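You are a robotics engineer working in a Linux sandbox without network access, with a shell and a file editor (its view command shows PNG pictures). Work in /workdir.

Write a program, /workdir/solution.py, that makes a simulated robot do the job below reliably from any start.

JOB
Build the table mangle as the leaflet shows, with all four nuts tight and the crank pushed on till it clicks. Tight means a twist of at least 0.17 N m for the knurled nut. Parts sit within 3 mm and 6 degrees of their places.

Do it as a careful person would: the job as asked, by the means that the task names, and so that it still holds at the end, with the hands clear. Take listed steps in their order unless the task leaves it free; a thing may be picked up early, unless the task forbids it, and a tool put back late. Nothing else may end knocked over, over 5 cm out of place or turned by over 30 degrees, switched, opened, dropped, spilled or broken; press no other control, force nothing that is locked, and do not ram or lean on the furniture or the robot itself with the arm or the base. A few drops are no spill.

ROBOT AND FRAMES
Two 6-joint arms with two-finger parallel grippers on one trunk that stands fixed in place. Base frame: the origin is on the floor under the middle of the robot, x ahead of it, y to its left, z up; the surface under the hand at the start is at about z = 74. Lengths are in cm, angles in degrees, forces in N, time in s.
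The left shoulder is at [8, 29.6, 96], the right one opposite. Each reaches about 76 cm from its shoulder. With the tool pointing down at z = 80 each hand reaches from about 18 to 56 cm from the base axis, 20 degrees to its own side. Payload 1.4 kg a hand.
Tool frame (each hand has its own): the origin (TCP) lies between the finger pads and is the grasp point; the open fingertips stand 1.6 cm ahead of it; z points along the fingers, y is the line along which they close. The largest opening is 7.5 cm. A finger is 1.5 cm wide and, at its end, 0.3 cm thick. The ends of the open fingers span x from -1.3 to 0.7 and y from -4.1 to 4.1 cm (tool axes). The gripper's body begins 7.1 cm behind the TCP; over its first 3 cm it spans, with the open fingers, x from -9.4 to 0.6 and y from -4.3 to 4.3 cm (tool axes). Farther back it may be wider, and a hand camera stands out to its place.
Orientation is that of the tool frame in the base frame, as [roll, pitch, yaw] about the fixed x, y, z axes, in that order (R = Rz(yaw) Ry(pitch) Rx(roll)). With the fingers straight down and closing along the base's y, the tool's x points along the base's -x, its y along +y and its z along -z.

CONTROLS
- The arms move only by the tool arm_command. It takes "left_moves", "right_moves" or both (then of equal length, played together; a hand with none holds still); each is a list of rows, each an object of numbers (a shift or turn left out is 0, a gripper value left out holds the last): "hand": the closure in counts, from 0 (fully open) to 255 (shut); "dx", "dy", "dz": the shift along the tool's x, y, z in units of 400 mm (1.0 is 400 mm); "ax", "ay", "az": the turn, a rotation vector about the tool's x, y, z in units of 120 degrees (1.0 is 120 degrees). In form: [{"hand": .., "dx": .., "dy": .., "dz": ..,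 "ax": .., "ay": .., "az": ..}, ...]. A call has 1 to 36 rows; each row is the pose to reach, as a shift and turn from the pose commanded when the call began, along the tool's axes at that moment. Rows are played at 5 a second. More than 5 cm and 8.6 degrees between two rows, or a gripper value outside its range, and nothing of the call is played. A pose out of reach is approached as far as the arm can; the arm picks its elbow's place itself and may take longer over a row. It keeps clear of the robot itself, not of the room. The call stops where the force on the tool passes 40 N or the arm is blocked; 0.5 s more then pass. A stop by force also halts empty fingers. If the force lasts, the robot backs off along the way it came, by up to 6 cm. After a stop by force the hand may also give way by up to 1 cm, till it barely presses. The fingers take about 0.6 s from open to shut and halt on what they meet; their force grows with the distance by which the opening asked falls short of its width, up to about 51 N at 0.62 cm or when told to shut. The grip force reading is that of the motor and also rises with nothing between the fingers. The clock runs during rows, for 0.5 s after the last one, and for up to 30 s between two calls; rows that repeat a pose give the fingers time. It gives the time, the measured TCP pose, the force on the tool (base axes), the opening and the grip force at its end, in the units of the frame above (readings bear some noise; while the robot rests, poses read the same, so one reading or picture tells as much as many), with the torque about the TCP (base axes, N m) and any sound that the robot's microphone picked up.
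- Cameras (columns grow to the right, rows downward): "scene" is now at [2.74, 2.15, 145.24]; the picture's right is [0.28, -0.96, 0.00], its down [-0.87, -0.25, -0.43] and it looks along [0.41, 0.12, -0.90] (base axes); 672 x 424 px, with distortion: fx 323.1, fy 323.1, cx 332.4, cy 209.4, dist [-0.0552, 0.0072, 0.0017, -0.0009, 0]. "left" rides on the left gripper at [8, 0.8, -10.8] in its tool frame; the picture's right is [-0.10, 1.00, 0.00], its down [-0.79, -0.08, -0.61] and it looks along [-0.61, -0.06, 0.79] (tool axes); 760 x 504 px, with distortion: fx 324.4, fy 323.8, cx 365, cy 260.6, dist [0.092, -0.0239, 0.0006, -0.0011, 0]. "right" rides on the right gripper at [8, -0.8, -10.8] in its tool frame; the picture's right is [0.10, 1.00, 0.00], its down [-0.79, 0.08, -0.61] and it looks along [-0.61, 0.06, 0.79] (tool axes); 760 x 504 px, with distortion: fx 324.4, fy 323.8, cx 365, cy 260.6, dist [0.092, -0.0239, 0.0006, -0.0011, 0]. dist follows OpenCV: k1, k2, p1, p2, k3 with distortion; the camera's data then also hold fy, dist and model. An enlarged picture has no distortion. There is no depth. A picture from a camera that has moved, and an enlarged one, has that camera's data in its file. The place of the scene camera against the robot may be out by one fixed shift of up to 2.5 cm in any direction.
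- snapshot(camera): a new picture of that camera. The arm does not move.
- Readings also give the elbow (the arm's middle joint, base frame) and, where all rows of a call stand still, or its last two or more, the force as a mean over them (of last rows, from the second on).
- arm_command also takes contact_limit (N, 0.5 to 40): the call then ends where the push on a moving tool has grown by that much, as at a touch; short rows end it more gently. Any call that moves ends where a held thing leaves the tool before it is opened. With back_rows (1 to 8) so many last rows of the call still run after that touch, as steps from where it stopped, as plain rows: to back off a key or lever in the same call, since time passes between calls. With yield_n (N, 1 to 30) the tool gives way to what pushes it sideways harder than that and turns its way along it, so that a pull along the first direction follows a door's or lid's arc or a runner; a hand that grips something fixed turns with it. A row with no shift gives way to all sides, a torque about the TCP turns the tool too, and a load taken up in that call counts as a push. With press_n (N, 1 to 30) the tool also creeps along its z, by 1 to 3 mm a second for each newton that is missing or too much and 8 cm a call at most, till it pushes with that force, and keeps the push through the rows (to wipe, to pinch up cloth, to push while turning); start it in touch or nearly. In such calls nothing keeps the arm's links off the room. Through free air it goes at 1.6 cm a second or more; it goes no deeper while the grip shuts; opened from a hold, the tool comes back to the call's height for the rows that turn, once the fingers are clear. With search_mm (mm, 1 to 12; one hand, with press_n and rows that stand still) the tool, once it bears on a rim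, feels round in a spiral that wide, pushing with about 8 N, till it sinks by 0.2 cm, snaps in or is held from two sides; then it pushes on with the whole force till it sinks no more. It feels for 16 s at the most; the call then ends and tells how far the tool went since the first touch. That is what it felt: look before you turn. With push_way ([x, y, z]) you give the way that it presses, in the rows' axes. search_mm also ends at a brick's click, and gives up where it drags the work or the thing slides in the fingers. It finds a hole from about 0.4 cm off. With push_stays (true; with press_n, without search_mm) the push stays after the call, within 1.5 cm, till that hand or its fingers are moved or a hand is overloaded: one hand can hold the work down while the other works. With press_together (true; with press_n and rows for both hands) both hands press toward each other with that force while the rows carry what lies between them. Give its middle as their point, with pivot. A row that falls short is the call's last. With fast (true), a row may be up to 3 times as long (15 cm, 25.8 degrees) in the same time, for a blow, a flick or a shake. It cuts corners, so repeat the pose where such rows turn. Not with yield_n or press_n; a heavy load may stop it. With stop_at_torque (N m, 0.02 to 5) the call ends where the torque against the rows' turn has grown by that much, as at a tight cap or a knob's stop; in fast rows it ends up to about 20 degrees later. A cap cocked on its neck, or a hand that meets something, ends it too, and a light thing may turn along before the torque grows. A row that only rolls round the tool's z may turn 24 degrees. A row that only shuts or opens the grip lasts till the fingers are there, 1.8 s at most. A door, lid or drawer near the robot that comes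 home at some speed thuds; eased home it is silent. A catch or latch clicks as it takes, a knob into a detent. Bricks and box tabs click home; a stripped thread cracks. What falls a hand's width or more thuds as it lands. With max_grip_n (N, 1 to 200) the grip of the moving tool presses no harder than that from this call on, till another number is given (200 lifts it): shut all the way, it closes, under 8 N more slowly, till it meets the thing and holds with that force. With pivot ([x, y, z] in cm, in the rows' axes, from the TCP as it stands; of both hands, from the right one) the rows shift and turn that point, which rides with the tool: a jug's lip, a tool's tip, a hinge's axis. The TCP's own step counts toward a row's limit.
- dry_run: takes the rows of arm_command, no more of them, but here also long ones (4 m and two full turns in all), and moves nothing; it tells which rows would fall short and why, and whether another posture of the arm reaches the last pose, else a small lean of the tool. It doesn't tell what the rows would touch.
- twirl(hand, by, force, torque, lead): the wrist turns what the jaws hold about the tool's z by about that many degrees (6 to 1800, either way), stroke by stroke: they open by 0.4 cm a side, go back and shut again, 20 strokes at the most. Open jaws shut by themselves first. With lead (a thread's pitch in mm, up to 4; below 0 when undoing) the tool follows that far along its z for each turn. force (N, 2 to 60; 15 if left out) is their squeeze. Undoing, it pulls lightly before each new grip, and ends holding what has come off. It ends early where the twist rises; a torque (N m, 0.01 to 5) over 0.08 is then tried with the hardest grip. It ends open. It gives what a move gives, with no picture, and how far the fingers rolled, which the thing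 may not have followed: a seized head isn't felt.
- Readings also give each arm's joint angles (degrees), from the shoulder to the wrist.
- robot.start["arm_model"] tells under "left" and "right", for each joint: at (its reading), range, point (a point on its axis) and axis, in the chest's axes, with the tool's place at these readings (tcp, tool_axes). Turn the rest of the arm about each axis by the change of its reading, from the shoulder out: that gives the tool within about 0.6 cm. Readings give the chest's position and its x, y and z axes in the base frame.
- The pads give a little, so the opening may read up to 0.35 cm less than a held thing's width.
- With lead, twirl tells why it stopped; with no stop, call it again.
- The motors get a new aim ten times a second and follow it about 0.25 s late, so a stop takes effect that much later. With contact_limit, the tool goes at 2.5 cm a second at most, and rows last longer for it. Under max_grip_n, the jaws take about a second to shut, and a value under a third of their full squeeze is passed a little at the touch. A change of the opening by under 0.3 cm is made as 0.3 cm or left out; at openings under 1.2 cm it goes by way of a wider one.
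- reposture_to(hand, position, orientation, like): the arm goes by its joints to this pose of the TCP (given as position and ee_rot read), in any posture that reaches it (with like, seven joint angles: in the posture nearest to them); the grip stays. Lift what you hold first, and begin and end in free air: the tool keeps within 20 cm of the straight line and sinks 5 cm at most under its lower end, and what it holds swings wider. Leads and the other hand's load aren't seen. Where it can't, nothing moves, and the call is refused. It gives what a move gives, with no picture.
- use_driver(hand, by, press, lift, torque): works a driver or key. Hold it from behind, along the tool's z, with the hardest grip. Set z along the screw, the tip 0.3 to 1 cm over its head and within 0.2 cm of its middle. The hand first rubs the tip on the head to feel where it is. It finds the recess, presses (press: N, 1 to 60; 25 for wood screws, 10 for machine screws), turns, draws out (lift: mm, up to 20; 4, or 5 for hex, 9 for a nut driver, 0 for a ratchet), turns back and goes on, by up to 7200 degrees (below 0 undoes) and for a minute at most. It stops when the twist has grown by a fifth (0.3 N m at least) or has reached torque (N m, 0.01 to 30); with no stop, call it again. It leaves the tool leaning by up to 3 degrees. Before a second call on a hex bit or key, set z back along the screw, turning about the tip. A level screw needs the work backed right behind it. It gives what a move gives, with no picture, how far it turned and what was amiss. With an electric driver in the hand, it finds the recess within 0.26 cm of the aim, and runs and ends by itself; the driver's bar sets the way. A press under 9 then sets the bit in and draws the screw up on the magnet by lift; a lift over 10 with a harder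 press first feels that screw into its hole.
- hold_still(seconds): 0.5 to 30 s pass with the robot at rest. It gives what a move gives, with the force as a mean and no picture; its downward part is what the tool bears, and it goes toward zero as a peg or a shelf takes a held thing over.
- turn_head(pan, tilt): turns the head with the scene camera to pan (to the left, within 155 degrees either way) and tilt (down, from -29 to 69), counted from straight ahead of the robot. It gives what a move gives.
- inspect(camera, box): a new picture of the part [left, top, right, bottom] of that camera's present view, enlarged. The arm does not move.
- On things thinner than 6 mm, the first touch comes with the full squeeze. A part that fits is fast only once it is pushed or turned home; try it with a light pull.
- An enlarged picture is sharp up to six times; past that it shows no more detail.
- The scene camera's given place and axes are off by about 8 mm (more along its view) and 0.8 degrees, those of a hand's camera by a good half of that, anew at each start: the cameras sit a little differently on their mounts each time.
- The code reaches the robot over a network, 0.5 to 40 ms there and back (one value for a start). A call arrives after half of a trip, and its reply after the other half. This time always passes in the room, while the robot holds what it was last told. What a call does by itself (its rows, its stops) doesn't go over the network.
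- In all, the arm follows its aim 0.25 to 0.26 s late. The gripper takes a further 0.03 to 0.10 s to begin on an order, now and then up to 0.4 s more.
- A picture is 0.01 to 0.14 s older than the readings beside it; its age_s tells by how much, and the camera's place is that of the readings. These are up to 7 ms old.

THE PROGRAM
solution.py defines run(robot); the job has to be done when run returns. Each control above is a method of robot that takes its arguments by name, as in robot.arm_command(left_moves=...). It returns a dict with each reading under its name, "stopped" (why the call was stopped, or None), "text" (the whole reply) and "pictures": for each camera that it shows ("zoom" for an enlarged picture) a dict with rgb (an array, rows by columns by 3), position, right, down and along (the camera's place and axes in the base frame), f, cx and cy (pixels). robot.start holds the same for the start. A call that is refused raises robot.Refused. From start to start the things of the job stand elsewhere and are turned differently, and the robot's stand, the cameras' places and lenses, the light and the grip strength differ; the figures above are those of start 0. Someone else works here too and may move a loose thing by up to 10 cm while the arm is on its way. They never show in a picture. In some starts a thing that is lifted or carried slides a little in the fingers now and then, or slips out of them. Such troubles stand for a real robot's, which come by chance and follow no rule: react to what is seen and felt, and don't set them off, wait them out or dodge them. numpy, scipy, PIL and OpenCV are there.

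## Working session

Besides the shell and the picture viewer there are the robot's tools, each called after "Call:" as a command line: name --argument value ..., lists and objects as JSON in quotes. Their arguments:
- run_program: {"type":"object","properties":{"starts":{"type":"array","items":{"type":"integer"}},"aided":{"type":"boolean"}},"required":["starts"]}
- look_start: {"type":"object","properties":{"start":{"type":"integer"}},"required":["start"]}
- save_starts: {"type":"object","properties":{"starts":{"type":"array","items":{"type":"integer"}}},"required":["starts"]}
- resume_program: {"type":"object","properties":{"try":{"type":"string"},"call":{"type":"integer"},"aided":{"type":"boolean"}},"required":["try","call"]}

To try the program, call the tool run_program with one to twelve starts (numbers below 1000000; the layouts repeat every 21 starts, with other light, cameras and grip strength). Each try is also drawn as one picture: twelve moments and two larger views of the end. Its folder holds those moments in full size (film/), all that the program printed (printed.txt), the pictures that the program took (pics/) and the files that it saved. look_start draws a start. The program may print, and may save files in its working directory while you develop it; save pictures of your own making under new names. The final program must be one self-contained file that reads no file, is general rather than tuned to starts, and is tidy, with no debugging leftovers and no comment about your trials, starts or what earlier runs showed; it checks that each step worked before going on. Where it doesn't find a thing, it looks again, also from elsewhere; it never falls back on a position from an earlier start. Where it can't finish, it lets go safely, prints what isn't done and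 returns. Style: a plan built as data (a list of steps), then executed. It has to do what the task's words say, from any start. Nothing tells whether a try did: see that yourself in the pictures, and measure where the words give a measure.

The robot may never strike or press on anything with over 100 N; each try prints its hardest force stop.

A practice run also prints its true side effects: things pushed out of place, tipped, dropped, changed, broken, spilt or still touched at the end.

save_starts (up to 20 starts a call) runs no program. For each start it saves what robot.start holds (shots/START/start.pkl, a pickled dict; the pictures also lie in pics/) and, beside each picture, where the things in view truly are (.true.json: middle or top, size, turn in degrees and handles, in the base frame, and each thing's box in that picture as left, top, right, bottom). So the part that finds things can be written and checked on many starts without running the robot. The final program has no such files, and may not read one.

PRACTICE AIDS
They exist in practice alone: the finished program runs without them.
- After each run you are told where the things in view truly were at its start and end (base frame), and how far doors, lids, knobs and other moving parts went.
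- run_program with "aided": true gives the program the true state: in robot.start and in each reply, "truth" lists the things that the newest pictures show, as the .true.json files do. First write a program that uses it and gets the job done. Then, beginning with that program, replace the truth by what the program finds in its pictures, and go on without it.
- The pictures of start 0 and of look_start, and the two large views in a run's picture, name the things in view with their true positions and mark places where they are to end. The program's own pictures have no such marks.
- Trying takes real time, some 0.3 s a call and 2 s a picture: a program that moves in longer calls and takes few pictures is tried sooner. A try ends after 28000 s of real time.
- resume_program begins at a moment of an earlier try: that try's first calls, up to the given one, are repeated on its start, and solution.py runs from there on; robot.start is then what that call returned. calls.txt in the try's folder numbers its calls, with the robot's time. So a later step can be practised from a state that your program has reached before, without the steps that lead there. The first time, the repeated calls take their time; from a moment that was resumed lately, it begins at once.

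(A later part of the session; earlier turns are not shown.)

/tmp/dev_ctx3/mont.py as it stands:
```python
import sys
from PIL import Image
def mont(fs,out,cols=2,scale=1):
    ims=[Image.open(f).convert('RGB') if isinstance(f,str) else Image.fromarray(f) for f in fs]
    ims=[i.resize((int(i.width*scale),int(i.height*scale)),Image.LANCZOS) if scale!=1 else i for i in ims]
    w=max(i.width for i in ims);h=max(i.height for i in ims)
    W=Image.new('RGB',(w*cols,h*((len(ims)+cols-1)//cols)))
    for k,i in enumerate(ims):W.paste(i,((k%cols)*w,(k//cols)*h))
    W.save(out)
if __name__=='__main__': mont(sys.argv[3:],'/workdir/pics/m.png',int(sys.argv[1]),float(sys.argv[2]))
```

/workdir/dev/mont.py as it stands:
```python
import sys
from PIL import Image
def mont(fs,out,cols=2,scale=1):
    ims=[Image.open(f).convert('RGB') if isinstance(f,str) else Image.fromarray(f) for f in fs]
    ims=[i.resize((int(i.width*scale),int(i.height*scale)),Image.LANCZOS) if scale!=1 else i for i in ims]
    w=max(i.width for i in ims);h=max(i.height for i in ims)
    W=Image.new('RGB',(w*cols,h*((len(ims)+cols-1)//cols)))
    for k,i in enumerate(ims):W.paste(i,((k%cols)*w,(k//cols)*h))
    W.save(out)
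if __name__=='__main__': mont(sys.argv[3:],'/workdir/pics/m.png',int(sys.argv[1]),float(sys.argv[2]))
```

Call:
run_program --starts '[21,22,23,24,25,26,27,28,30,31,32,33]' --aided true

```text
start 21: the program ran to its end; ended at 215 s after 93 calls; force stops 0; side effects: none; picture: runs/031_start21/film.png
truly, at the start (base frame, cm): mangle frame middle [53.8, 19.4, 84.7], turned 178.0 degrees; drip pan middle [40.2, 64.6, 75.0], turned 13.0 degrees; drive roller middle [45.3, 40.9, 77.4], turned 93.0 degrees; top roller middle [43.4, 49.5, 77.4], turned -87.0 degrees; wooden bearing middle [59.6, -6.9, 75.1], turned 80.0 degrees; brass bearing middle [46.0, -14.9, 76.1], turned -130.0 degrees; coil spring middle [47.6, 5.2, 75.3], turned -57.0 degrees; feed board middle [39.5, -12.0, 74.6], turned -90.0 degrees; wooden bearing middle [33.0, 30.3, 75.1], turned -175.0 degrees; brass bearing middle [45.7, -7.4, 76.1], turned -3.0 degrees; coil spring middle [24.3, -24.9, 76.2], turned -39.0 degrees; feed board middle [53.5, -12.0, 74.6], turned -90.0 degrees; top rail middle [24.8, 21.6, 75.9], turned 92.0 degrees; knurled nut middle [41.0, 6.1, 74.8], turned 132.0 degrees; knurled nut middle [34.9, -10.6, 75.1], turned 97.0 degrees; knurled nut middle [42.9, -24.3, 75.0], turned 77.0 degrees
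truly, at the end (base frame, cm): mangle frame middle [53.8, 19.4, 84.7], turned 178.0 degrees; drip pan middle [40.2, 64.6, 75.0], turned 13.0 degrees; drive roller middle [45.3, 40.9, 77.4], turned 93.0 degrees; top roller middle [43.4, 49.5, 77.4], turned -87.0 degrees; wooden bearing middle [59.6, -6.9, 75.1], turned 80.0 degrees; brass bearing middle [46.0, -14.9, 76.1], turned -130.0 degrees; coil spring middle [47.6, 5.2, 75.3], turned -57.0 degrees; feed board middle [39.5, -12.0, 74.6], turned -90.0 degrees; wooden bearing middle [33.0, 30.3, 75.1], turned -175.0 degrees; brass bearing middle [45.7, -7.4, 76.1], turned -3.0 degrees; coil spring middle [24.3, -24.9, 76.2], turned -39.0 degrees; feed board middle [53.5, -12.0, 74.6], turned -90.0 degrees; top rail middle [24.8, 21.6, 75.9], turned 92.0 degrees; knurled nut middle [41.0, 6.1, 74.8], turned 132.0 degrees; knurled nut middle [34.9, -10.6, 75.1], turned 97.0 degrees; knurled nut middle [42.9, -24.3, 75.0], turned 77.0 degrees

start 22: the program ran to its end; ended at 205 s after 90 calls; force stops 0; side effects: none; picture: runs/031_start22/film.png
truly, at the start (base frame, cm): mangle frame middle [60.8, 16.9, 84.7], turned 95.0 degrees; drip pan middle [45.7, 63.7, 75.0], turned -151.0 degrees; drive roller middle [48.9, 38.4, 77.4], turned 86.0 degrees; top roller middle [48.2, 47.2, 77.4], turned -94.0 degrees; wooden bearing middle [44.4, 6.4, 75.1], turned 17.0 degrees; brass bearing middle [70.1, -21.7, 76.1], turned 161.0 degrees; coil spring middle [46.3, -0.1, 75.3], turned 96.0 degrees; feed board middle [49.5, -17.0, 74.6], turned -90.0 degrees; wooden bearing middle [31.1, -11.6, 75.7], turned -55.0 degrees; brass bearing middle [41.4, -35.3, 76.1], turned 123.0 degrees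; coil spring middle [55.3, -28.3, 75.3], turned 29.0 degrees; feed board middle [63.5, -17.0, 74.6], turned -90.0 degrees; top rail middle [36.2, 15.0, 75.9], turned -93.0 degrees; knurled nut middle [56.9, -20.7, 74.8], turned -148.0 degrees; knurled nut middle [40.3, -11.3, 75.7], turned -114.0 degrees; knurled nut middle [36.7, -28.4, 75.7], turned -92.0 degrees
truly, at the end (base frame, cm): mangle frame middle [60.8, 16.9, 84.7], turned 95.0 degrees; drip pan middle [45.7, 63.7, 75.0], turned -151.0 degrees; drive roller middle [48.9, 38.4, 77.4], turned 86.0 degrees; top roller middle [48.2, 47.2, 77.4], turned -94.0 degrees; wooden bearing middle [44.4, 6.4, 75.1], turned 17.0 degrees; brass bearing middle [70.1, -21.7, 76.1], turned 161.0 degrees; coil spring middle [46.3, -0.1, 75.3], turned 96.0 degrees; feed board middle [49.5, -17.0, 74.6], turned -90.0 degrees; wooden bearing middle [31.1, -11.6, 75.7], turned -55.0 degrees; brass bearing middle [41.4, -35.3, 76.1], turned 123.0 degrees; coil spring middle [55.3, -28.3, 75.3], turned 29.0 degrees; feed board middle [63.5, -17.0, 74.6], turned -90.0 degrees; top rail middle [36.2, 15.0, 75.9], turned -93.0 degrees; knurled nut middle [56.9, -20.7, 74.8], turned -148.0 degrees; knurled nut middle [40.3, -11.3, 75.7], turned -114.0 degrees; knurled nut middle [36.7, -28.4, 75.7], turned -92.0 degrees

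start 23: the program ran to its end; ended at 208 s after 90 calls; force stops 0; side effects: none; picture: runs/031_start23/film.png
truly, at the start (base frame, cm): mangle frame middle [56.2, 41.4, 84.7], turned -172.0 degrees; drip pan middle [39.6, 83.6, 75.0], turned 48.0 degrees; drive roller middle [44.3, 57.5, 77.4], turned 90.0 degrees; top roller middle [42.9, 66.3, 77.4], turned -90.0 degrees; wooden bearing middle [34.8, -2.7, 76.0], turned 33.0 degrees; brass bearing middle [50.6, 19.0, 76.1], turned -91.0 degrees; coil spring middle [64.1, -6.6, 75.3], turned 112.0 degrees; feed board middle [44.5, 13.6, 74.6], turned -92.0 degrees; wooden bearing middle [45.0, -20.3, 75.1], turned -31.0 degrees; brass bearing middle [52.2, -14.3, 76.1], turned -32.0 degrees; coil spring middle [44.6, -14.3, 75.3], turned 172.0 degrees; feed board middle [57.6, 5.5, 74.6], turned -92.0 degrees; top rail middle [32.0, 36.4, 75.9], turned -85.0 degrees; knurled nut middle [33.2, 18.2, 74.8], turned 10.0 degrees; knurled nut middle [29.1, -7.2, 75.7], turned 117.0 degrees; knurled nut middle [32.8, 7.9, 75.7], turned -95.0 degrees
truly, at the end (base frame, cm): mangle frame middle [56.2, 41.4, 84.7], turned -172.0 degrees; drip pan middle [39.6, 83.6, 75.0], turned 48.0 degrees; drive roller middle [44.3, 57.5, 77.4], turned 90.0 degrees; top roller middle [42.9, 66.3, 77.4], turned -90.0 degrees; wooden bearing middle [34.8, -2.7, 76.0], turned 33.0 degrees; brass bearing middle [50.6, 19.0, 76.1], turned -91.0 degrees; coil spring middle [64.1, -6.6, 75.3], turned 112.0 degrees; feed board middle [44.5, 13.6, 74.6], turned -92.0 degrees; wooden bearing middle [45.0, -20.3, 75.1], turned -31.0 degrees; brass bearing middle [52.2, -14.3, 76.1], turned -32.0 degrees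; coil spring middle [44.6, -14.3, 75.3], turned 172.0 degrees; feed board middle [57.6, 5.5, 74.6], turned -92.0 degrees; top rail middle [32.0, 36.4, 75.9], turned -85.0 degrees; knurled nut middle [33.2, 18.2, 74.8], turned 10.0 degrees; knurled nut middle [29.1, -7.2, 75.7], turned 117.0 degrees; knurled nut middle [32.8, 7.9, 75.7], turned -95.0 degrees

start 24: the program ran to its end; ended at 368 s after 90 calls; force stops 0; side effects: none; picture: runs/031_start24/film.png
truly, at the start (base frame, cm): mangle frame middle [48.6, 28.0, 84.7], turned -180.0 degrees; drip pan middle [48.2, 43.6, 75.0], turned 11.0 degrees; drive roller middle [48.0, 53.9, 77.4], turned 90.0 degrees; top roller middle [46.5, 62.6, 77.4], turned -90.0 degrees; wooden bearing middle [41.8, -24.3, 75.1], turned 75.0 degrees; brass bearing middle [20.0, -1.6, 75.5], turned 128.0 degrees; coil spring middle [47.1, -10.3, 75.3], turned -148.0 degrees; feed board middle [39.5, -2.0, 74.6], turned -90.0 degrees; wooden bearing middle [45.1, 6.2, 75.1], turned 37.0 degrees; brass bearing middle [34.4, -2.7, 76.5], turned 168.0 degrees; coil spring middle [23.2, -21.4, 75.3], turned -38.0 degrees; feed board middle [56.1, 1.4, 74.6], turned -96.0 degrees; top rail middle [26.2, 33.4, 75.9], turned -92.0 degrees; knurled nut middle [46.4, -19.0, 74.8], turned -169.0 degrees; knurled nut middle [29.9, 14.2, 74.8], turned 167.0 degrees; knurled nut middle [29.7, -0.1, 75.7], turned -6.0 degrees
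truly, at the end (base frame, cm): mangle frame middle [48.6, 28.0, 84.7], turned -180.0 degrees; drip pan middle [48.2, 43.6, 75.0], turned 11.0 degrees; drive roller middle [48.0, 53.9, 77.4], turned 90.0 degrees; top roller middle [46.5, 62.6, 77.4], turned -90.0 degrees; wooden bearing middle [41.8, -24.3, 75.1], turned 75.0 degrees; brass bearing middle [20.0, -1.6, 75.5], turned 128.0 degrees; coil spring middle [47.1, -10.3, 75.3], turned -148.0 degrees; feed board middle [39.5, -2.0, 74.6], turned -90.0 degrees; wooden bearing middle [45.1, 6.2, 75.1], turned 37.0 degrees; brass bearing middle [34.4, -2.7, 76.5], turned 168.0 degrees; coil spring middle [23.2, -21.4, 75.3], turned -38.0 degrees; feed board middle [56.1, 1.4, 74.6], turned -96.0 degrees; top rail middle [26.2, 33.4, 75.9], turned -92.0 degrees; knurled nut middle [46.4, -19.0, 74.8], turned -169.0 degrees; knurled nut middle [29.9, 14.2, 74.8], turned 167.0 degrees; knurled nut middle [29.7, -0.1, 75.7], turned -6.0 degrees

start 25: the program ran to its end; ended at 207 s after 88 calls; force stops 0; side effects: none; picture: runs/031_start25/film.png
truly, at the start (base frame, cm): mangle frame middle [49.6, 22.8, 84.7], turned -86.0 degrees; drip pan middle [34.4, 67.7, 75.0], turned 6.0 degrees; drive roller middle [38.3, 44.0, 77.4], turned 89.0 degrees; top roller middle [37.0, 52.8, 77.4], turned -91.0 degrees; wooden bearing middle [64.3, 0.1, 75.1], turned 121.0 degrees; brass bearing middle [61.6, -13.0, 76.1], turned 5.0 degrees; coil spring middle [48.0, 0.9, 75.3], turned 83.0 degrees; feed board middle [39.5, -12.0, 74.6], turned -90.0 degrees; wooden bearing middle [46.9, -18.9, 75.1], turned 76.0 degrees; brass bearing middle [47.7, -27.7, 76.1], turned -48.0 degrees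; coil spring middle [43.6, -9.7, 75.3], turned -8.0 degrees; feed board middle [53.5, -12.0, 74.6], turned -90.0 degrees; top rail middle [28.9, 18.3, 75.9], turned 105.0 degrees; knurled nut middle [26.1, -11.6, 75.7], turned -121.0 degrees; knurled nut middle [30.8, -19.3, 75.7], turned 18.0 degrees; knurled nut middle [37.9, -31.2, 74.8], turned 109.0 degrees
truly, at the end (base frame, cm): mangle frame middle [49.6, 22.8, 84.7], turned -86.0 degrees; drip pan middle [34.4, 67.7, 75.0], turned 6.0 degrees; drive roller middle [38.3, 44.0, 77.4], turned 89.0 degrees; top roller middle [37.0, 52.8, 77.4], turned -91.0 degrees; wooden bearing middle [64.3, 0.1, 75.1], turned 121.0 degrees; brass bearing middle [61.6, -13.0, 76.1], turned 5.0 degrees; coil spring middle [48.0, 0.9, 75.3], turned 83.0 degrees; feed board middle [39.5, -12.0, 74.6], turned -90.0 degrees; wooden bearing middle [46.9, -18.9, 75.1], turned 76.0 degrees; brass bearing middle [47.7, -27.7, 76.1], turned -48.0 degrees; coil spring middle [43.6, -9.7, 75.3], turned -8.0 degrees; feed board middle [53.5, -12.0, 74.6], turned -90.0 degrees; top rail middle [28.9, 18.3, 75.9], turned 105.0 degrees; knurled nut middle [26.1, -11.6, 75.7], turned -121.0 degrees; knurled nut middle [30.8, -19.3, 75.7], turned 18.0 degrees; knurled nut middle [37.9, -31.2, 74.8], turned 109.0 degrees

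start 26: the program ran to its end; ended at 260 s after 113 calls; force stops 0; side effects: none; picture: runs/031_start26/film.png
truly, at the start (base frame, cm): mangle frame middle [54.8, 17.2, 84.7], turned -94.0 degrees; drive roller middle [60.2, 38.7, 77.4], turned 90.0 degrees; top roller middle [58.8, 47.4, 77.4], turned -90.0 degrees; wooden bearing middle [56.6, -38.6, 75.1], turned -20.0 degrees; brass bearing middle [56.8, -3.5, 76.1], turned -88.0 degrees; coil spring middle [70.5, -7.9, 75.3], turned 156.0 degrees; feed board middle [48.9, -18.2, 74.6], turned -93.0 degrees; wooden bearing middle [32.7, -16.0, 75.7], turned 5.0 degrees; brass bearing middle [57.3, -20.1, 76.1], turned -153.0 degrees; coil spring middle [41.1, -37.9, 75.3], turned 92.0 degrees; feed board middle [63.5, -17.0, 74.6], turned -90.0 degrees; top rail middle [37.9, 17.7, 75.9], turned -90.0 degrees; knurled nut middle [35.5, 0.4, 74.8], turned -178.0 degrees; knurled nut middle [46.2, -4.7, 75.0], turned 125.0 degrees; knurled nut middle [30.6, -27.8, 74.8], turned 145.0 degrees; knurled nut middle [41.9, -24.5, 75.7], turned 152.0 degrees
truly, at the end (base frame, cm): mangle frame middle [54.8, 17.2, 84.7], turned -94.0 degrees; drip pan middle [42.6, 65.2, 75.0], turned 114.0 degrees; drive roller middle [60.2, 38.7, 77.4], turned 90.0 degrees; top roller middle [58.8, 47.4, 77.4], turned -90.0 degrees; wooden bearing middle [56.6, -38.6, 75.1], turned -20.0 degrees; brass bearing middle [56.8, -3.5, 76.1], turned -88.0 degrees; coil spring middle [70.5, -7.9, 75.3], turned 156.0 degrees; feed board middle [48.9, -18.2, 74.6], turned -93.0 degrees; wooden bearing middle [32.7, -16.0, 75.7], turned 5.0 degrees; brass bearing middle [57.3, -20.1, 76.1], turned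 -153.0 degrees; coil spring middle [41.1, -37.9, 75.3], turned 92.0 degrees; feed board middle [63.5, -17.0, 74.6], turned -90.0 degrees; top rail middle [37.9, 17.7, 75.9], turned -90.0 degrees; knurled nut middle [35.5, 0.4, 74.8], turned -178.0 degrees; knurled nut middle [46.2, -4.7, 75.0], turned 125.0 degrees; knurled nut middle [30.6, -27.8, 74.8], turned 145.0 degrees

start 27: the program ran to its end; ended at 354 s after 93 calls; force stops 0; side effects: none; picture: runs/031_start27/film.png
truly, at the start (base frame, cm): mangle frame middle [57.8, 28.7, 84.7], turned -169.0 degrees; drip pan middle [27.7, 72.2, 75.0], turned -30.0 degrees; drive roller middle [38.5, 47.2, 77.4], turned 88.0 degrees; top roller middle [37.5, 55.9, 77.4], turned -92.0 degrees; wooden bearing middle [19.1, -21.5, 75.5], turned 93.0 degrees; brass bearing middle [44.5, 10.5, 76.1], turned 172.0 degrees; coil spring middle [36.6, 8.8, 75.3], turned -64.0 degrees; feed board middle [38.9, -19.2, 74.6], turned 93.0 degrees; wooden bearing middle [32.2, -19.7, 75.1], turned -88.0 degrees; brass bearing middle [29.2, -9.4, 76.5], turned 159.0 degrees; coil spring middle [36.6, -0.4, 75.3], turned -70.0 degrees; feed board middle [47.1, -9.1, 74.6], turned -93.0 degrees; top rail middle [19.4, 24.6, 75.9], turned 91.0 degrees; knurled nut middle [21.9, -16.1, 75.7], turned 135.0 degrees; knurled nut middle [35.6, 4.7, 74.8], turned 94.0 degrees; knurled nut middle [55.0, -0.6, 74.8], turned 20.0 degrees
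truly, at the end (base frame, cm): mangle frame middle [57.8, 28.7, 84.7], turned -169.0 degrees; drip pan middle [27.7, 72.2, 75.0], turned -30.0 degrees; drive roller middle [38.5, 47.2, 77.4], turned 88.0 degrees; top roller middle [37.5, 55.9, 77.4], turned -92.0 degrees; wooden bearing middle [19.1, -21.5, 75.5], turned 93.0 degrees; brass bearing middle [44.5, 10.5, 76.1], turned 172.0 degrees; coil spring middle [36.6, 8.8, 75.3], turned -64.0 degrees; feed board middle [38.9, -19.2, 74.6], turned 93.0 degrees; wooden bearing middle [32.2, -19.7, 75.1], turned -88.0 degrees; brass bearing middle [29.2, -9.4, 76.5], turned 159.0 degrees; coil spring middle [36.6, -0.4, 75.3], turned -70.0 degrees; feed board middle [47.1, -9.1, 74.6], turned -93.0 degrees; top rail middle [19.4, 24.6, 75.9], turned 91.0 degrees; knurled nut middle [21.9, -16.1, 75.7], turned 135.0 degrees; knurled nut middle [35.6, 4.7, 74.8], turned 94.0 degrees; knurled nut middle [55.0, -0.6, 74.8], turned 20.0 degrees

start 28: the program did not end by itself; ended at 11 s after 13 calls; force stops 0; side effects: none; picture: runs/031_start28/film.png
truly, at the start (base frame, cm): mangle frame middle [46.8, 14.6, 84.7], turned 167.0 degrees; drip pan middle [32.2, 58.0, 75.0], turned 18.0 degrees; drive roller middle [47.1, 35.9, 77.4], turned 92.0 degrees; top roller middle [45.4, 44.5, 77.4], turned -88.0 degrees; wooden bearing middle [54.7, -4.9, 75.1], turned -40.0 degrees; brass bearing middle [41.8, -10.3, 76.1], turned -25.0 degrees; coil spring middle [38.3, -29.6, 75.3], turned -132.0 degrees; feed board middle [34.5, -17.0, 74.6], turned -90.0 degrees; wooden bearing middle [43.0, -22.3, 75.1], turned -94.0 degrees; brass bearing middle [21.5, -23.9, 77.0], turned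 -59.0 degrees; coil spring middle [22.8, -36.1, 75.3], turned -87.0 degrees; feed board middle [48.5, -17.0, 74.6], turned -90.0 degrees; top rail middle [23.1, 26.4, 75.9], turned 87.0 degrees; knurled nut middle [18.7, 2.3, 74.8], turned 40.0 degrees; knurled nut middle [34.7, -44.5, 74.8], turned -55.0 degrees; knurled nut middle [42.9, -31.6, 74.8], turned 108.0 degrees
truly, at the end (base frame, cm): mangle frame middle [46.8, 14.6, 84.7], turned 167.0 degrees; drip pan middle [32.2, 58.0, 75.0], turned 18.0 degrees; drive roller middle [47.1, 35.9, 77.4], turned 92.0 degrees; top roller middle [45.4, 44.5, 77.4], turned -88.0 degrees; wooden bearing middle [54.7, -4.9, 75.1], turned -40.0 degrees; brass bearing middle [41.8, -10.3, 76.1], turned -25.0 degrees; coil spring middle [38.3, -29.6, 75.3], turned -132.0 degrees; feed board middle [34.5, -17.0, 74.6], turned -90.0 degrees; wooden bearing middle [43.0, -22.3, 75.1], turned -94.0 degrees; brass bearing middle [21.5, -23.9, 77.0], turned -59.0 degrees; coil spring middle [22.8, -36.1, 75.3], turned -87.0 degrees; feed board middle [48.5, -17.0, 74.6], turned -90.0 degrees; top rail middle [23.1, 26.4, 75.9], turned 87.0 degrees; knurled nut middle [18.7, 2.3, 74.8], turned 40.0 degrees; knurled nut middle [34.7, -44.5, 74.8], turned -55.0 degrees; knurled nut middle [42.9, -31.6, 74.8], turned 108.0 degrees

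start 30: the program did not end by itself; ended at 13 s after 15 calls; force stops 0; side effects: none; picture: runs/031_start30/film.png
truly, at the start (base frame, cm): mangle frame middle [64.9, 16.8, 84.7], turned 82.0 degrees; drive roller middle [39.1, 37.4, 77.4], turned 90.0 degrees; top roller middle [37.7, 46.1, 77.4], turned -90.0 degrees; wooden bearing middle [35.2, -16.3, 75.5], turned -11.0 degrees; brass bearing middle [49.6, 6.6, 76.1], turned -106.0 degrees; coil spring middle [48.3, -17.4, 75.3], turned -139.0 degrees; feed board middle [41.8, -10.3, 74.6], turned -86.0 degrees; wooden bearing middle [61.4, -15.2, 75.1], turned -79.0 degrees; brass bearing middle [60.7, -6.7, 76.1], turned -108.0 degrees; coil spring middle [32.6, -0.8, 75.3], turned 88.0 degrees; feed board middle [53.5, -17.0, 74.6], turned -90.0 degrees; top rail middle [37.0, 19.2, 75.9], turned -8.0 degrees; knurled nut middle [26.6, 5.9, 74.8], turned -103.0 degrees; knurled nut middle [40.1, -28.8, 74.8], turned 115.0 degrees; knurled nut middle [46.1, -5.5, 75.1], turned -89.0 degrees; knurled nut middle [49.1, 1.4, 74.8], turned 39.0 degrees
truly, at the end (base frame, cm): mangle frame middle [64.9, 16.8, 84.7], turned 82.0 degrees; drip pan middle [34.8, 65.9, 75.0], turned 26.0 degrees; drive roller middle [39.1, 37.4, 77.4], turned 90.0 degrees; top roller middle [37.7, 46.1, 77.4], turned -90.0 degrees; wooden bearing middle [35.2, -16.3, 75.5], turned -11.0 degrees; brass bearing middle [49.6, 6.6, 76.1], turned -106.0 degrees; coil spring middle [48.3, -17.4, 75.3], turned -139.0 degrees; feed board middle [41.8, -10.3, 74.6], turned -86.0 degrees; wooden bearing middle [61.4, -15.2, 75.1], turned -79.0 degrees; brass bearing middle [60.7, -6.7, 76.1], turned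 -108.0 degrees; coil spring middle [32.6, -0.8, 75.3], turned 88.0 degrees; feed board middle [53.5, -17.0, 74.6], turned -90.0 degrees; top rail middle [37.0, 19.2, 75.9], turned -8.0 degrees; knurled nut middle [26.6, 5.9, 74.8], turned -103.0 degrees; knurled nut middle [40.1, -28.8, 74.8], turned 115.0 degrees; knurled nut middle [46.1, -5.5, 75.1], turned -89.0 degrees

start 31: the program ran to its end; ended at 217 s after 92 calls; force stops 0; side effects: none; picture: runs/031_start31/film.png
truly, at the start (base frame, cm): mangle frame middle [63.1, 18.2, 84.7], turned 178.0 degrees; drip pan middle [38.1, 58.0, 75.0], turned -32.0 degrees; drive roller middle [53.5, 33.3, 77.4], turned 87.0 degrees; top roller middle [52.5, 42.1, 77.4], turned -93.0 degrees; wooden bearing middle [52.2, -28.3, 75.1], turned -23.0 degrees; brass bearing middle [40.0, -15.8, 76.1], turned -79.0 degrees; coil spring middle [49.2, -0.4, 75.3], turned 148.0 degrees; feed board middle [45.0, -22.1, 74.6], turned -90.0 degrees; wooden bearing middle [51.5, -7.0, 75.1], turned -132.0 degrees; brass bearing middle [40.8, -29.6, 75.5], turned 17.0 degrees; coil spring middle [42.5, 1.9, 75.3], turned -91.0 degrees; feed board middle [58.5, -22.0, 74.6], turned -90.0 degrees; top rail middle [34.2, 14.6, 75.9], turned -92.0 degrees; knurled nut middle [43.0, 9.5, 74.8], turned -31.0 degrees; knurled nut middle [51.3, -18.1, 74.8], turned 56.0 degrees; knurled nut middle [33.8, -4.8, 74.8], turned 52.0 degrees
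truly, at the end (base frame, cm): mangle frame middle [63.1, 18.2, 84.7], turned 178.0 degrees; drip pan middle [38.1, 58.0, 75.0], turned -32.0 degrees; drive roller middle [53.5, 33.3, 77.4], turned 87.0 degrees; top roller middle [52.5, 42.1, 77.4], turned -93.0 degrees; wooden bearing middle [52.2, -28.3, 75.1], turned -23.0 degrees; brass bearing middle [40.0, -15.8, 76.1], turned -79.0 degrees; coil spring middle [49.2, -0.4, 75.3], turned 148.0 degrees; feed board middle [45.0, -22.1, 74.6], turned -90.0 degrees; wooden bearing middle [51.5, -7.0, 75.1], turned -132.0 degrees; brass bearing middle [40.8, -29.6, 75.5], turned 17.0 degrees; coil spring middle [42.5, 1.9, 75.3], turned -91.0 degrees; feed board middle [58.5, -22.0, 74.6], turned -90.0 degrees; top rail middle [34.2, 14.6, 75.9], turned -92.0 degrees; knurled nut middle [43.0, 9.5, 74.8], turned -31.0 degrees; knurled nut middle [51.3, -18.1, 74.8], turned 56.0 degrees; knurled nut middle [33.8, -4.8, 74.8], turned 52.0 degrees

start 32: the program ran to its end; ended at 221 s after 94 calls; force stops 0; side effects: none; picture: runs/031_start32/film.png
truly, at the start (base frame, cm): mangle frame middle [52.1, 17.6, 84.7], turned -88.0 degrees; drip pan middle [38.5, 64.3, 75.0], turned -37.0 degrees; drive roller middle [43.6, 38.0, 77.4], turned 87.0 degrees; top roller middle [42.7, 46.8, 77.4], turned -93.0 degrees; wooden bearing middle [39.7, -35.2, 75.1], turned 80.0 degrees; brass bearing middle [38.3, -39.8, 76.1], turned -179.0 degrees; coil spring middle [30.1, -38.4, 75.3], turned -162.0 degrees; feed board middle [44.5, -17.0, 74.6], turned -90.0 degrees; wooden bearing middle [63.4, -8.6, 75.1], turned -145.0 degrees; brass bearing middle [61.3, -2.5, 76.1], turned 162.0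 degrees; coil spring middle [34.9, -9.2, 76.2], turned -32.0 degrees; feed board middle [58.4, -32.5, 74.6], turned -104.0 degrees; top rail middle [32.9, 16.2, 75.9], turned -89.0 degrees; knurled nut middle [29.3, -23.2, 75.7], turned 129.0 degrees; knurled nut middle [34.0, -23.4, 75.7], turned 49.0 degrees; knurled nut middle [44.4, -35.0, 74.8], turned -5.0 degrees
truly, at the end (base frame, cm): mangle frame middle [52.1, 17.6, 84.7], turned -88.0 degrees; drip pan middle [38.5, 64.3, 75.0], turned -37.0 degrees; drive roller middle [43.6, 38.0, 77.4], turned 87.0 degrees; top roller middle [42.7, 46.8, 77.4], turned -93.0 degrees; wooden bearing middle [39.7, -35.2, 75.1], turned 80.0 degrees; brass bearing middle [38.3, -39.8, 76.1], turned -179.0 degrees; coil spring middle [30.1, -38.4, 75.3], turned -162.0 degrees; feed board middle [44.5, -17.0, 74.6], turned -90.0 degrees; wooden bearing middle [63.4, -8.6, 75.1], turned -145.0 degrees; brass bearing middle [61.3, -2.5, 76.1], turned 162.0 degrees; coil spring middle [34.9, -9.2, 76.2], turned -32.0 degrees; feed board middle [58.4, -32.5, 74.6], turned -104.0 degrees; top rail middle [32.9, 16.2, 75.9], turned -89.0 degrees; knurled nut middle [29.3, -23.2, 75.7], turned 129.0 degrees; knurled nut middle [34.0, -23.4, 75.7], turned 49.0 degrees; knurled nut middle [44.4, -35.0, 74.8], turned -5.0 degrees

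start 33: the program ran to its end; ended at 276 s after 121 calls; force stops 0; side effects: none; picture: runs/031_start33/film.png
truly, at the start (base frame, cm): mangle frame middle [54.3, 24.5, 84.7], turned -3.0 degrees; drip pan middle [39.3, 68.5, 75.0], turned 133.0 degrees; drive roller middle [46.9, 42.9, 77.4], turned 97.0 degrees; top roller middle [44.5, 51.4, 77.4], turned -83.0 degrees; wooden bearing middle [22.4, -21.6, 75.8], turned 111.0 degrees; brass bearing middle [47.6, -14.7, 76.1], turned 93.0 degrees; coil spring middle [45.1, 4.4, 75.3], turned -30.0 degrees; feed board middle [39.5, -12.0, 74.6], turned -90.0 degrees; wooden bearing middle [52.7, 8.8, 75.1], turned 6.0 degrees; brass bearing middle [61.0, -12.1, 76.1], turned 100.0 degrees; coil spring middle [29.7, -15.5, 76.2], turned -17.0 degrees; feed board middle [54.0, -13.0, 74.6], turned -91.0 degrees; top rail middle [30.6, 19.3, 75.9], turned -96.0 degrees; knurled nut middle [34.8, -10.1, 75.1], turned 98.0 degrees; knurled nut middle [34.8, -18.9, 74.8], turned -42.0 degrees; knurled nut middle [48.9, -21.2, 74.8], turned 91.0 degrees
truly, at the end (base frame, cm): mangle frame middle [54.3, 24.5, 84.7], turned -3.0 degrees; drip pan middle [39.3, 68.5, 75.0], turned 133.0 degrees; drive roller middle [46.9, 42.9, 77.4], turned 97.0 degrees; top roller middle [44.5, 51.4, 77.4], turned -83.0 degrees; wooden bearing middle [22.4, -21.6, 75.8], turned 111.0 degrees; brass bearing middle [47.6, -14.7, 76.1], turned 93.0 degrees; coil spring middle [45.1, 4.4, 75.3], turned -30.0 degrees; feed board middle [39.5, -12.0, 74.6], turned -90.0 degrees; wooden bearing middle [52.7, 8.8, 75.1], turned 6.0 degrees; brass bearing middle [61.0, -12.1, 76.1], turned 100.0 degrees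; coil spring middle [29.7, -15.5, 76.2], turned -17.0 degrees; feed board middle [54.0, -13.0, 74.6], turned -91.0 degrees; top rail middle [30.6, 19.3, 75.9], turned -96.0 degrees; knurled nut middle [34.8, -10.1, 75.1], turned 98.0 degrees; knurled nut middle [34.8, -18.9, 74.8], turned -42.0 degrees; knurled nut middle [48.9, -21.2, 74.8], turned 91.0 degrees
```

```bash
cd /workdir/runs; for d in 031*; do echo "$d: $(grep -h 'map errors\|TROUBLE\|END\|Error' $d/log.txt | cut -c1-230 | tr '\n' '|')"; done; for s in 28 30; do cat 031_start$s/printed.txt | tail -5; tail -3 031_start$s/log.txt; done; free -m
```

```text
031_start21: c92 map errors drip pan 0.6 [1.77 -0.79 0.01] missing|c93 END real=610|
031_start22: c89 map errors [0.14 0.51 0.01] missing|c90 END real=590|
031_start23: c89 map errors mangle fr 0.8 drip pan 1.3 drive rol 0.7 top rolle 0.9 coil spri 0.6 wooden be 0.5 brass bea 0.6 [0.25 0.46 0.00] missing|c90 END real=619|
031_start24: c89 map errors mangle fr 0.5 [-0.35 -0.03 0.00] missing|c90 END real=718|
031_start25: c87 map errors [-0.44 -0.25 0.01] missing|c88 END real=615|
031_start26: c112 map errors drive rol 0.5 top rolle 0.7 [-0.28 -0.34 0.01] missing|c113 END real=687|
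031_start27: c92 map errors mangle fr 0.6 drip pan 1.2 drive rol 0.5 top rolle 0.6 brass bea 0.9 [-0.30 0.51 0.01] missing|c93 END real=737|
031_start28: 
031_start30: 
031_start31: c91 map errors drip pan 1.2 [0.70 -0.22 0.01] missing|c92 END real=658|
031_start32: c93 map errors mangle fr 0.5 [0.85 0.10 0.01] missing|c94 END real=636|
031_start33: c120 map errors drip pan 0.5 drive rol 0.5 top rolle 0.6 wooden be 14.5 [2.09 -0.07 0.01] missing wooden bearing|c121 END real=687|
c13 large frame 0.70 0.49 0.30 0.28
c13 large leaflet 0.87 0.87 0.54 0.36
c13 large feed board 0.82 0.82 0.79 0.79
c15 large peg board 0.83 0.83 0.83 0.72
c15 large top rail 0.69 0.69 0.54 0.15
c15 large frame 0.70 0.70 0.70 0.67
               total        used        free      shared  buff/cache   available
Mem:            3984         338        3377          13         491        3646
Swap:              0           0           0
```

```bash
cd /workdir/dev; dmesg 2>/dev/null | tail -3; cat s5.py | head -30; /usr/bin/time -v python3 s5.py 28 2>&1 | grep -i "maxim\|elapsed"; grep -n "wood\|small\|missing" ../runs/031_start33/log.txt | cut -c1-200 | head -12; awk '{if(p!="" && $2-p>20) print FILENAME, $0, $2-p; p=$2}' ../runs/031_start24/calls.txt ../runs/031_start27/calls.txt
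```

```text
from dbg import *
from devtools import *
import sys,find
find.trace=lambda *a:print('   ',*['%.2f'%x if isinstance(x,float) else x for x in a]) if a[0]=='small' else 0
def survey(d): return stitch(load(sorted(glob.glob(d+'/pics/*_scene.png'))[1]),[load(p) for p in sorted(glob.glob(d+'/pics/*_zoom.png'))[:9]])
ims=[]
for s in map(int,sys.argv[1:]):
    t0=time.time();v=survey('../runs/013_start%d'%s);S=Stock()
    sc=Scan(v,TABLE_MIDDLE);S.outline=sc.table()
    for k in (FRAME,LEAFLET,BOARD,PEG_BOARD,RAIL): S.find_large(sc,k,1.5)
    for i in range(2):
        C=true_level(v,S.things)@inv(v.T);S.carry(C);v.T=C@v.T
    S.things=[];sc=Scan(v,TABLE_MIDDLE);S.outline=sc.table()
    for k in (FRAME,LEAFLET): S.find_large(sc,k)
    sc.keep_to(S.outline)
    for k in [RAIL,DRIVE_ROLLER,TOP_ROLLER,BOARD,PEG_BOARD,PAN,CRANK]: S.find_large(sc,k)
    t1=time.time();print(s,*['%s %.2f'%(t.kind.name[:4],t.score) for t in S.things]);S.find_small(sc)
    Tr=pickle.load(open('../runs/013_start%d/truth.pkl'%s,'rb'))[0];d=np.array(Tr[0]['centre'])-S.frame.centre;d[2]=0;E=[];P=[]
    for t in Tr:
        c=S.of_kind(NAMES[t['name']]);e=min([t['centre']-x.centre-d for x in c]+[np.ones(3)*99],key=np.linalg.norm);E.append(e);P.append(t['centre'])
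    E=np.array(E);P=np.array(P)-Tr[0]['centre'];ok=np.linalg.norm(E,axis=1)<1.5;R=np.c_[-P[:,1],P[:,0],0*P[:,0]];E-=R*(E[ok]*R[ok]).sum()/(R[ok]**2).sum()
    print('    err',*['%.1f'%np.linalg.norm(e) for e in E],'missing',[k.name for k in S.missing()],'%.0fs %.0fs'%(t1-t0,time.time()-t1))
    img=v.rgb.copy();img[sc.hidden]//=2;img[sc.paint("white")&~sc.hidden,1]=0;img=draw(v,[(t.shape,t.T) for t in S.things if t.kind.small],img=img);ims.append(img[200:1250,150:1850])
mont(ims,'/tmp/m%s.png'%sys.argv[1],2,.6)
32:c95 small bra 0.72 bra 0.71 knu 0.65 knu 0.62 knu 0.62 knu 0.57 woo 0.56 spr 0.45 spr 0.43 woo 0.24 spr 0.13 spr 0.12 spr 0.11 spr 0.11 spr 0.10 spr 0.10 spr 0.09 spr 0.09 spr 0.08 spr 0.07
33:c95 missing wooden bearing #18
34:c98 small
35:c98 missing wooden bearing #19
36:c100 small
37:c100 missing wooden bearing #20
38:c102 small
39:c102 missing wooden bearing #21
40:c104 small
41:c104 missing wooden bearing #22
42:c107 small woo 0.14
43:c107 missing wooden bearing #23
../runs/031_start24/calls.txt 22 54.4 s arm_command 22.6
../runs/031_start24/calls.txt 50 191.6 s arm_command 25.3
../runs/031_start24/calls.txt 52 215.4 s arm_command 23.4
../runs/031_start24/calls.txt 79 319.3 s inspect 22.6
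../runs/031_start27/calls.txt 51 177.8 s arm_command 21.9
../runs/031_start27/calls.txt 53 201.9 s arm_command 23.8
../runs/031_start27/calls.txt 76 279.4 s inspect 30
../runs/031_start27/calls.txt 77 308.5 s inspect 29.1
```

```bash
cd /workdir/dev; sed -n 8,27p see.py; sed -n 49,150p see.py; sed -n 262,330p geo.py; rm -f ../pics/m.png; python3 mont.py 3 0.66 ../runs/031_start33/dbg/0{19,20,21,22,23,24}.jpg
```

```text
          'black': ((-3, -0.1, -0.15, -9), (-0.6, 0.28, 0.28, 9)),
          'steel': ((-3, -0.1, -0.15, -9), (-0.42, 0.24, 0.3, 9)),
          'cream': ((-0.7, 0, 0.04, 0), (0.7, 0.22, 0.32, 9)),
          'white': ((-0.6, 0.015, 0.025, 0), (0.7, 0.19, 0.21, 9)),
          'pine': ((-0.5, 0.12, 0.28, 0), (0.5, 0.35, 0.56, 9)),
          'oak': ((-0.9, 0.3, 0.4, 1.1), (0.2, 0.55, 0.75, 2)),
          'brown': ((-2, 0.25, 0.2, 0.74), (-0.25, 0.7, 0.8, 1.2)),
          'brass': ((-2, -0.1, 0.48, 1.9), (0.6, 0.75, 2.5, 99))}
PALE = ('table', 'white', 'cream')


def level(T):
    """x, y and yaw of a pose."""
    return np.array([T[0, 3], T[1, 3], heading(T[:, 0])])


def on_table(place):
    return shift(place[0], place[1], TABLE) @ turn_z(place[2])


def stitch(wide, pictures, f=880.):
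    """One sharp view from enlarged parts of a wide picture, evened out in brightness."""
    views, whole = [View(p) for p in pictures], View(wide)
    lo = np.min([-v.c * f / v.f for v in views], 0)
    size = tuple(int(n) for n in np.max([(v.size - 1 - v.c) * f / v.f for v in views], 0) - lo)
    total, weight = np.zeros(size[::-1] + (3,), np.float32), np.zeros(size[::-1], np.float32)
    glare = np.zeros(size[::-1], bool)
    for v in views:
        uv = np.stack(np.meshgrid(*[np.arange(10, n - 10, 6.) for n in v.size]), -1)
        a = sample(cv2.blur(v.rgb, (7, 7)), uv) + 1.
        b = sample(cv2.blur(whole.rgb, (3, 3)), (uv - v.c) * whole.f / v.f + whole.c) + 1.
        usable = (np.maximum(a, b).max(-1) < 245) & (a.min(-1) > 40)
        gain = np.float32(0.85 * (np.median((b / a)[usable], 0) if usable.sum() > 50 else 1))
        M = np.c_[np.eye(2) * f / v.f, -lo - v.c * f / v.f]
        inset = cv2.distanceTransform(np.pad(v.valid[1:-1, 1:-1], 1), cv2.DIST_L1, 3)
        w = cv2.warpAffine(inset.clip(0, 20) ** 2, M, size)
        total += cv2.warpAffine(v.rgb, M, size, flags=cv2.INTER_CUBIC, borderMode=cv2.BORDER_REPLICATE) * w[..., None] * gain
        weight += w
        glare |= cv2.warpAffine(v.glare.astype(np.uint8), M, size) > 0
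    rgb = (total / np.maximum(weight, 1e-3)[..., None]).clip(0, 255).astype(np.uint8)
    view = View(dict(pictures[0], rgb=rgb, f=f, cx=-lo[0], cy=-lo[1]))
    view.valid, view.glare = (weight > 0.5).astype(np.uint8), glare
    return view


def table_grid(step, lo=(-25, -75), hi=(105, 115)):
    x, y = np.meshgrid(np.arange(lo[0], hi[0], step), np.arange(lo[1], hi[1], step), indexing='ij')
    return np.stack([x, y, 0 * x + TABLE], -1)


def lookup(image, uv):
    ij = np.round(uv).astype(int)
    return image[..., np.clip(ij[..., 1], 0, image.shape[-2] - 1), np.clip(ij[..., 0], 0, image.shape[-1] - 1)]


class Scan:
    """A view made ready for searching: colours against the table's, and edges sorted by direction."""

    def __init__(self, view, region, tint=None):
        """region holds points that lie mostly on the table; tint is the table's colour in this camera, if known."""
        self.view, self.eye = view, view.T[:3, 3]
        self.hidden = view.valid == 0
        for shape, T, _ in view.cover:
            self.hide(shape, T, 4)
        uv = view.project(region)
        uv = uv[view.inside(uv) & ~lookup(self.hidden, uv)]
        tones = lookup(view.tones(1.2).transpose(2, 0, 1), uv).T if len(uv) > 30 else view.tones(1.2)[::4, ::4].reshape(-1, 3)
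        bright = np.percentile(tones[:, 0], 80)
        tones = tones[tones[:, 0] >= bright - 0.7]
        bare = tones[tones[:, 2] <= (np.percentile(tones[:, 2], 10) if tint is None else tint[1]) + 0.05]
        self.white = np.median(bare, 0) if len(bare) > 0.04 * len(tones) else np.r_[bright + 0.15, tint]
        if tint is not None:
            self.white[1:] = (self.white[1:] + tint) / 2
        tones = view.tones(1.2) - self.white
        self.tones = np.dstack([tones, tones[..., 2] / np.maximum(tones[..., 1], 0.1)])
        self._paints, self._ridges = {}, {}

    def hide(self, shape, T, grow=2):
        self.hidden |= cv2.dilate(self.view.mask(shape, T), disc(grow)) > 0

    def scale(self, point):
        """Pixels per centimetre at a point."""
        return self.view.f / max(3., apply(inv(self.view.T), point)[2])

    def paint(self, name):
        if name not in self._paints:
            mask = (cv2.inRange(self.tones, *PAINTS[name]) > 0) | (self.view.glare & (name in PALE))
            if name == 'steel':
                width = int(5 * self.scale(self.view.on_plane(self.view.size / 2, TABLE)))
                mask &= cv2.morphologyEx(self.tones[..., 0].copy(), cv2.MORPH_BLACKHAT, np.ones((width, width))) > 0.35
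            self._paints[name] = mask
        return self._paints[name]

    def keep_to(self, outline):
        """Hides what lies beyond an outline on the table."""
        size = self.view.size
        uv = np.stack(np.meshgrid(np.arange(0, size[0], 4.), np.arange(0, size[1], 4.)), -1)
        beyond = inset(outline, self.view.on_plane(uv + 1.5, TABLE)) < 0.4
        self.hidden |= beyond.repeat(4, 0).repeat(4, 1)[:size[1], :size[0]]

    def ridges(self, pixels):
        """For eight directions, the strength of the best edge within so many pixels."""
        pixels = max(1, round(pixels))
        if pixels not in self._ridges:
            image = self.view.tones(1.2)
            gx, gy = cv2.Sobel(image, -1, 1, 0, scale=0.25), cv2.Sobel(image, -1, 0, 1, scale=0.25)
            xx, yy, xy = (gx * gx).sum(2), (gy * gy).sum(2), (gx * gy).sum(2)
            strength, angle = (xx + yy) / (xx + yy + 0.1 ** 2), np.arctan2(2 * xy, xx - yy)
            self._ridges[pixels] = np.array([
                cv2.dilate((255 * strength * np.maximum(np.cos(angle - k * np.pi / 4), 0) ** 2).astype(np.uint8), disc(pixels))
                for k in range(8)])
        return self._ridges[pixels]

    def table(self):
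        """The outline of the table's top, as far as it shows."""
        grid = table_grid(0.5)
        uv = self.view.project(grid)
        bare = lookup(self.paint('table') & ~self.hidden, uv) & self.view.inside(uv)
        _, labels, sizes, _ = cv2.connectedComponentsWithStats(cv2.morphologyEx(bare.astype(np.uint8), cv2.MORPH_OPEN, disc(3)))
        areas = np.r_[0, sizes[1:, cv2.CC_STAT_AREA]]
        near = np.unique(labels[cv2.dilate((labels == np.argmax(areas)).astype(np.uint8), np.ones((81, 81))) > 0])
        return cv2.convexHull(grid[np.isin(labels, near[areas[near] > 400])][:, :2].astype(np.float32))[:, 0]

class View:
    """A picture without lens distortion and the pose of its camera."""

    def __init__(self, picture, T=None):
        self.rgb = np.ascontiguousarray(picture['rgb'])
        self.f, self.c = float(picture['f']), np.array([picture['cx'], picture['cy']], float)
        self.size = np.array(self.rgb.shape[1::-1])
        self.valid = np.ones(self.rgb.shape[:2], np.uint8)
        if picture.get('dist') is not None:
            K = np.array([[self.f, 0, self.c[0]], [0, picture.get('fy', self.f), self.c[1]], [0, 0, 1]])
            straight = np.array([[self.f, 0, self.c[0]], [0, self.f, self.c[1]], [0, 0, 1]])
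            maps = cv2.initUndistortRectifyMap(K, np.array(picture['dist'], float), None, straight,
                                               tuple(map(int, self.size)), cv2.CV_32FC1)
            self.rgb = cv2.remap(self.rgb, *maps, cv2.INTER_LINEAR, borderMode=cv2.BORDER_REPLICATE)
            self.valid = cv2.remap(self.valid, *maps, cv2.INTER_NEAREST)
        axes = np.array([picture['right'], picture['down'], picture['along']], float).T
        self.T = pose(Rotation.from_matrix(axes).as_matrix(), picture['position']) if T is None else T
        self.cover, self._smoothed, self.glare = [], {}, cv2.blur(self.rgb, (5, 5))[..., :2].min(2) > 248

    def shrunk(self, factor):
        """The same view with fewer pixels."""
        if factor > 0.9:
            return self
        size = tuple(int(n) for n in self.size * factor)
        ratio, out = np.array(size) / self.size, copy.copy(self)
        out.rgb, out.valid, glare = (cv2.resize(a, size, interpolation=cv2.INTER_AREA)
                                     for a in (self.rgb, self.valid, self.glare.astype(np.uint8)))
        out.f, out.c, out.size = self.f * ratio.mean(), (self.c + 0.5) * ratio - 0.5, np.array(size)
        out.glare, out._smoothed = glare > 0, {}
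        return out

    def pixels(self, Y):
        """Pixels of points given in the camera's frame."""
        return Y[..., :2] / np.maximum(Y[..., 2:], 0.3) * self.f + self.c

    def project(self, X):
        return self.pixels(apply(inv(self.T), X))

    def inside(self, uv, border=2):
        ok = ((uv >= border) & (uv < self.size - 1 - border)).all(-1)
        ij = np.clip(uv, 0, self.size - 1).astype(int)
        return ok & (self.valid[ij[..., 1], ij[..., 0]] > 0)

    def on_plane(self, uv, z):
        """Where the rays of pixels meet the level plane at height z."""
        uv = np.asarray(uv, float)
        ray = np.concatenate([(uv - self.c) / self.f, np.ones(uv.shape[:-1] + (1,))], -1) @ self.T[:3, :3].T
        return self.T[:3, 3] + ray * ((z - self.T[2, 3]) / np.minimum(ray[..., 2:], -1e-3))

    def tones(self, blur):
        """Log brightness and two log colour ratios, smoothed."""
        if blur not in self._smoothed:
            log = np.log(cv2.GaussianBlur(self.rgb.astype(np.float32), (0, 0), blur) + 14)
            mix = np.array([[0.35, 0.45, 0.2], [1.1, -1.1, 0], [0.45, 0.45, -0.9]], np.float32)
            self._smoothed[blur] = log @ mix.T
        return self._smoothed[blur]

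    def mask(self, shape, T):
        """Silhouette of a shape at the pose T."""
        out = np.zeros(self.rgb.shape[:2], np.uint8)
        M = inv(self.T) @ T
        for solid in shape.solids:
            Y = apply(M, solid.corners)
            if Y[:, 2].max() > 0.5:
                cv2.fillConvexPoly(out, cv2.convexHull(np.round(self.pixels(Y) * 8).astype(np.int32)), 1, shift=3)
        return out
```

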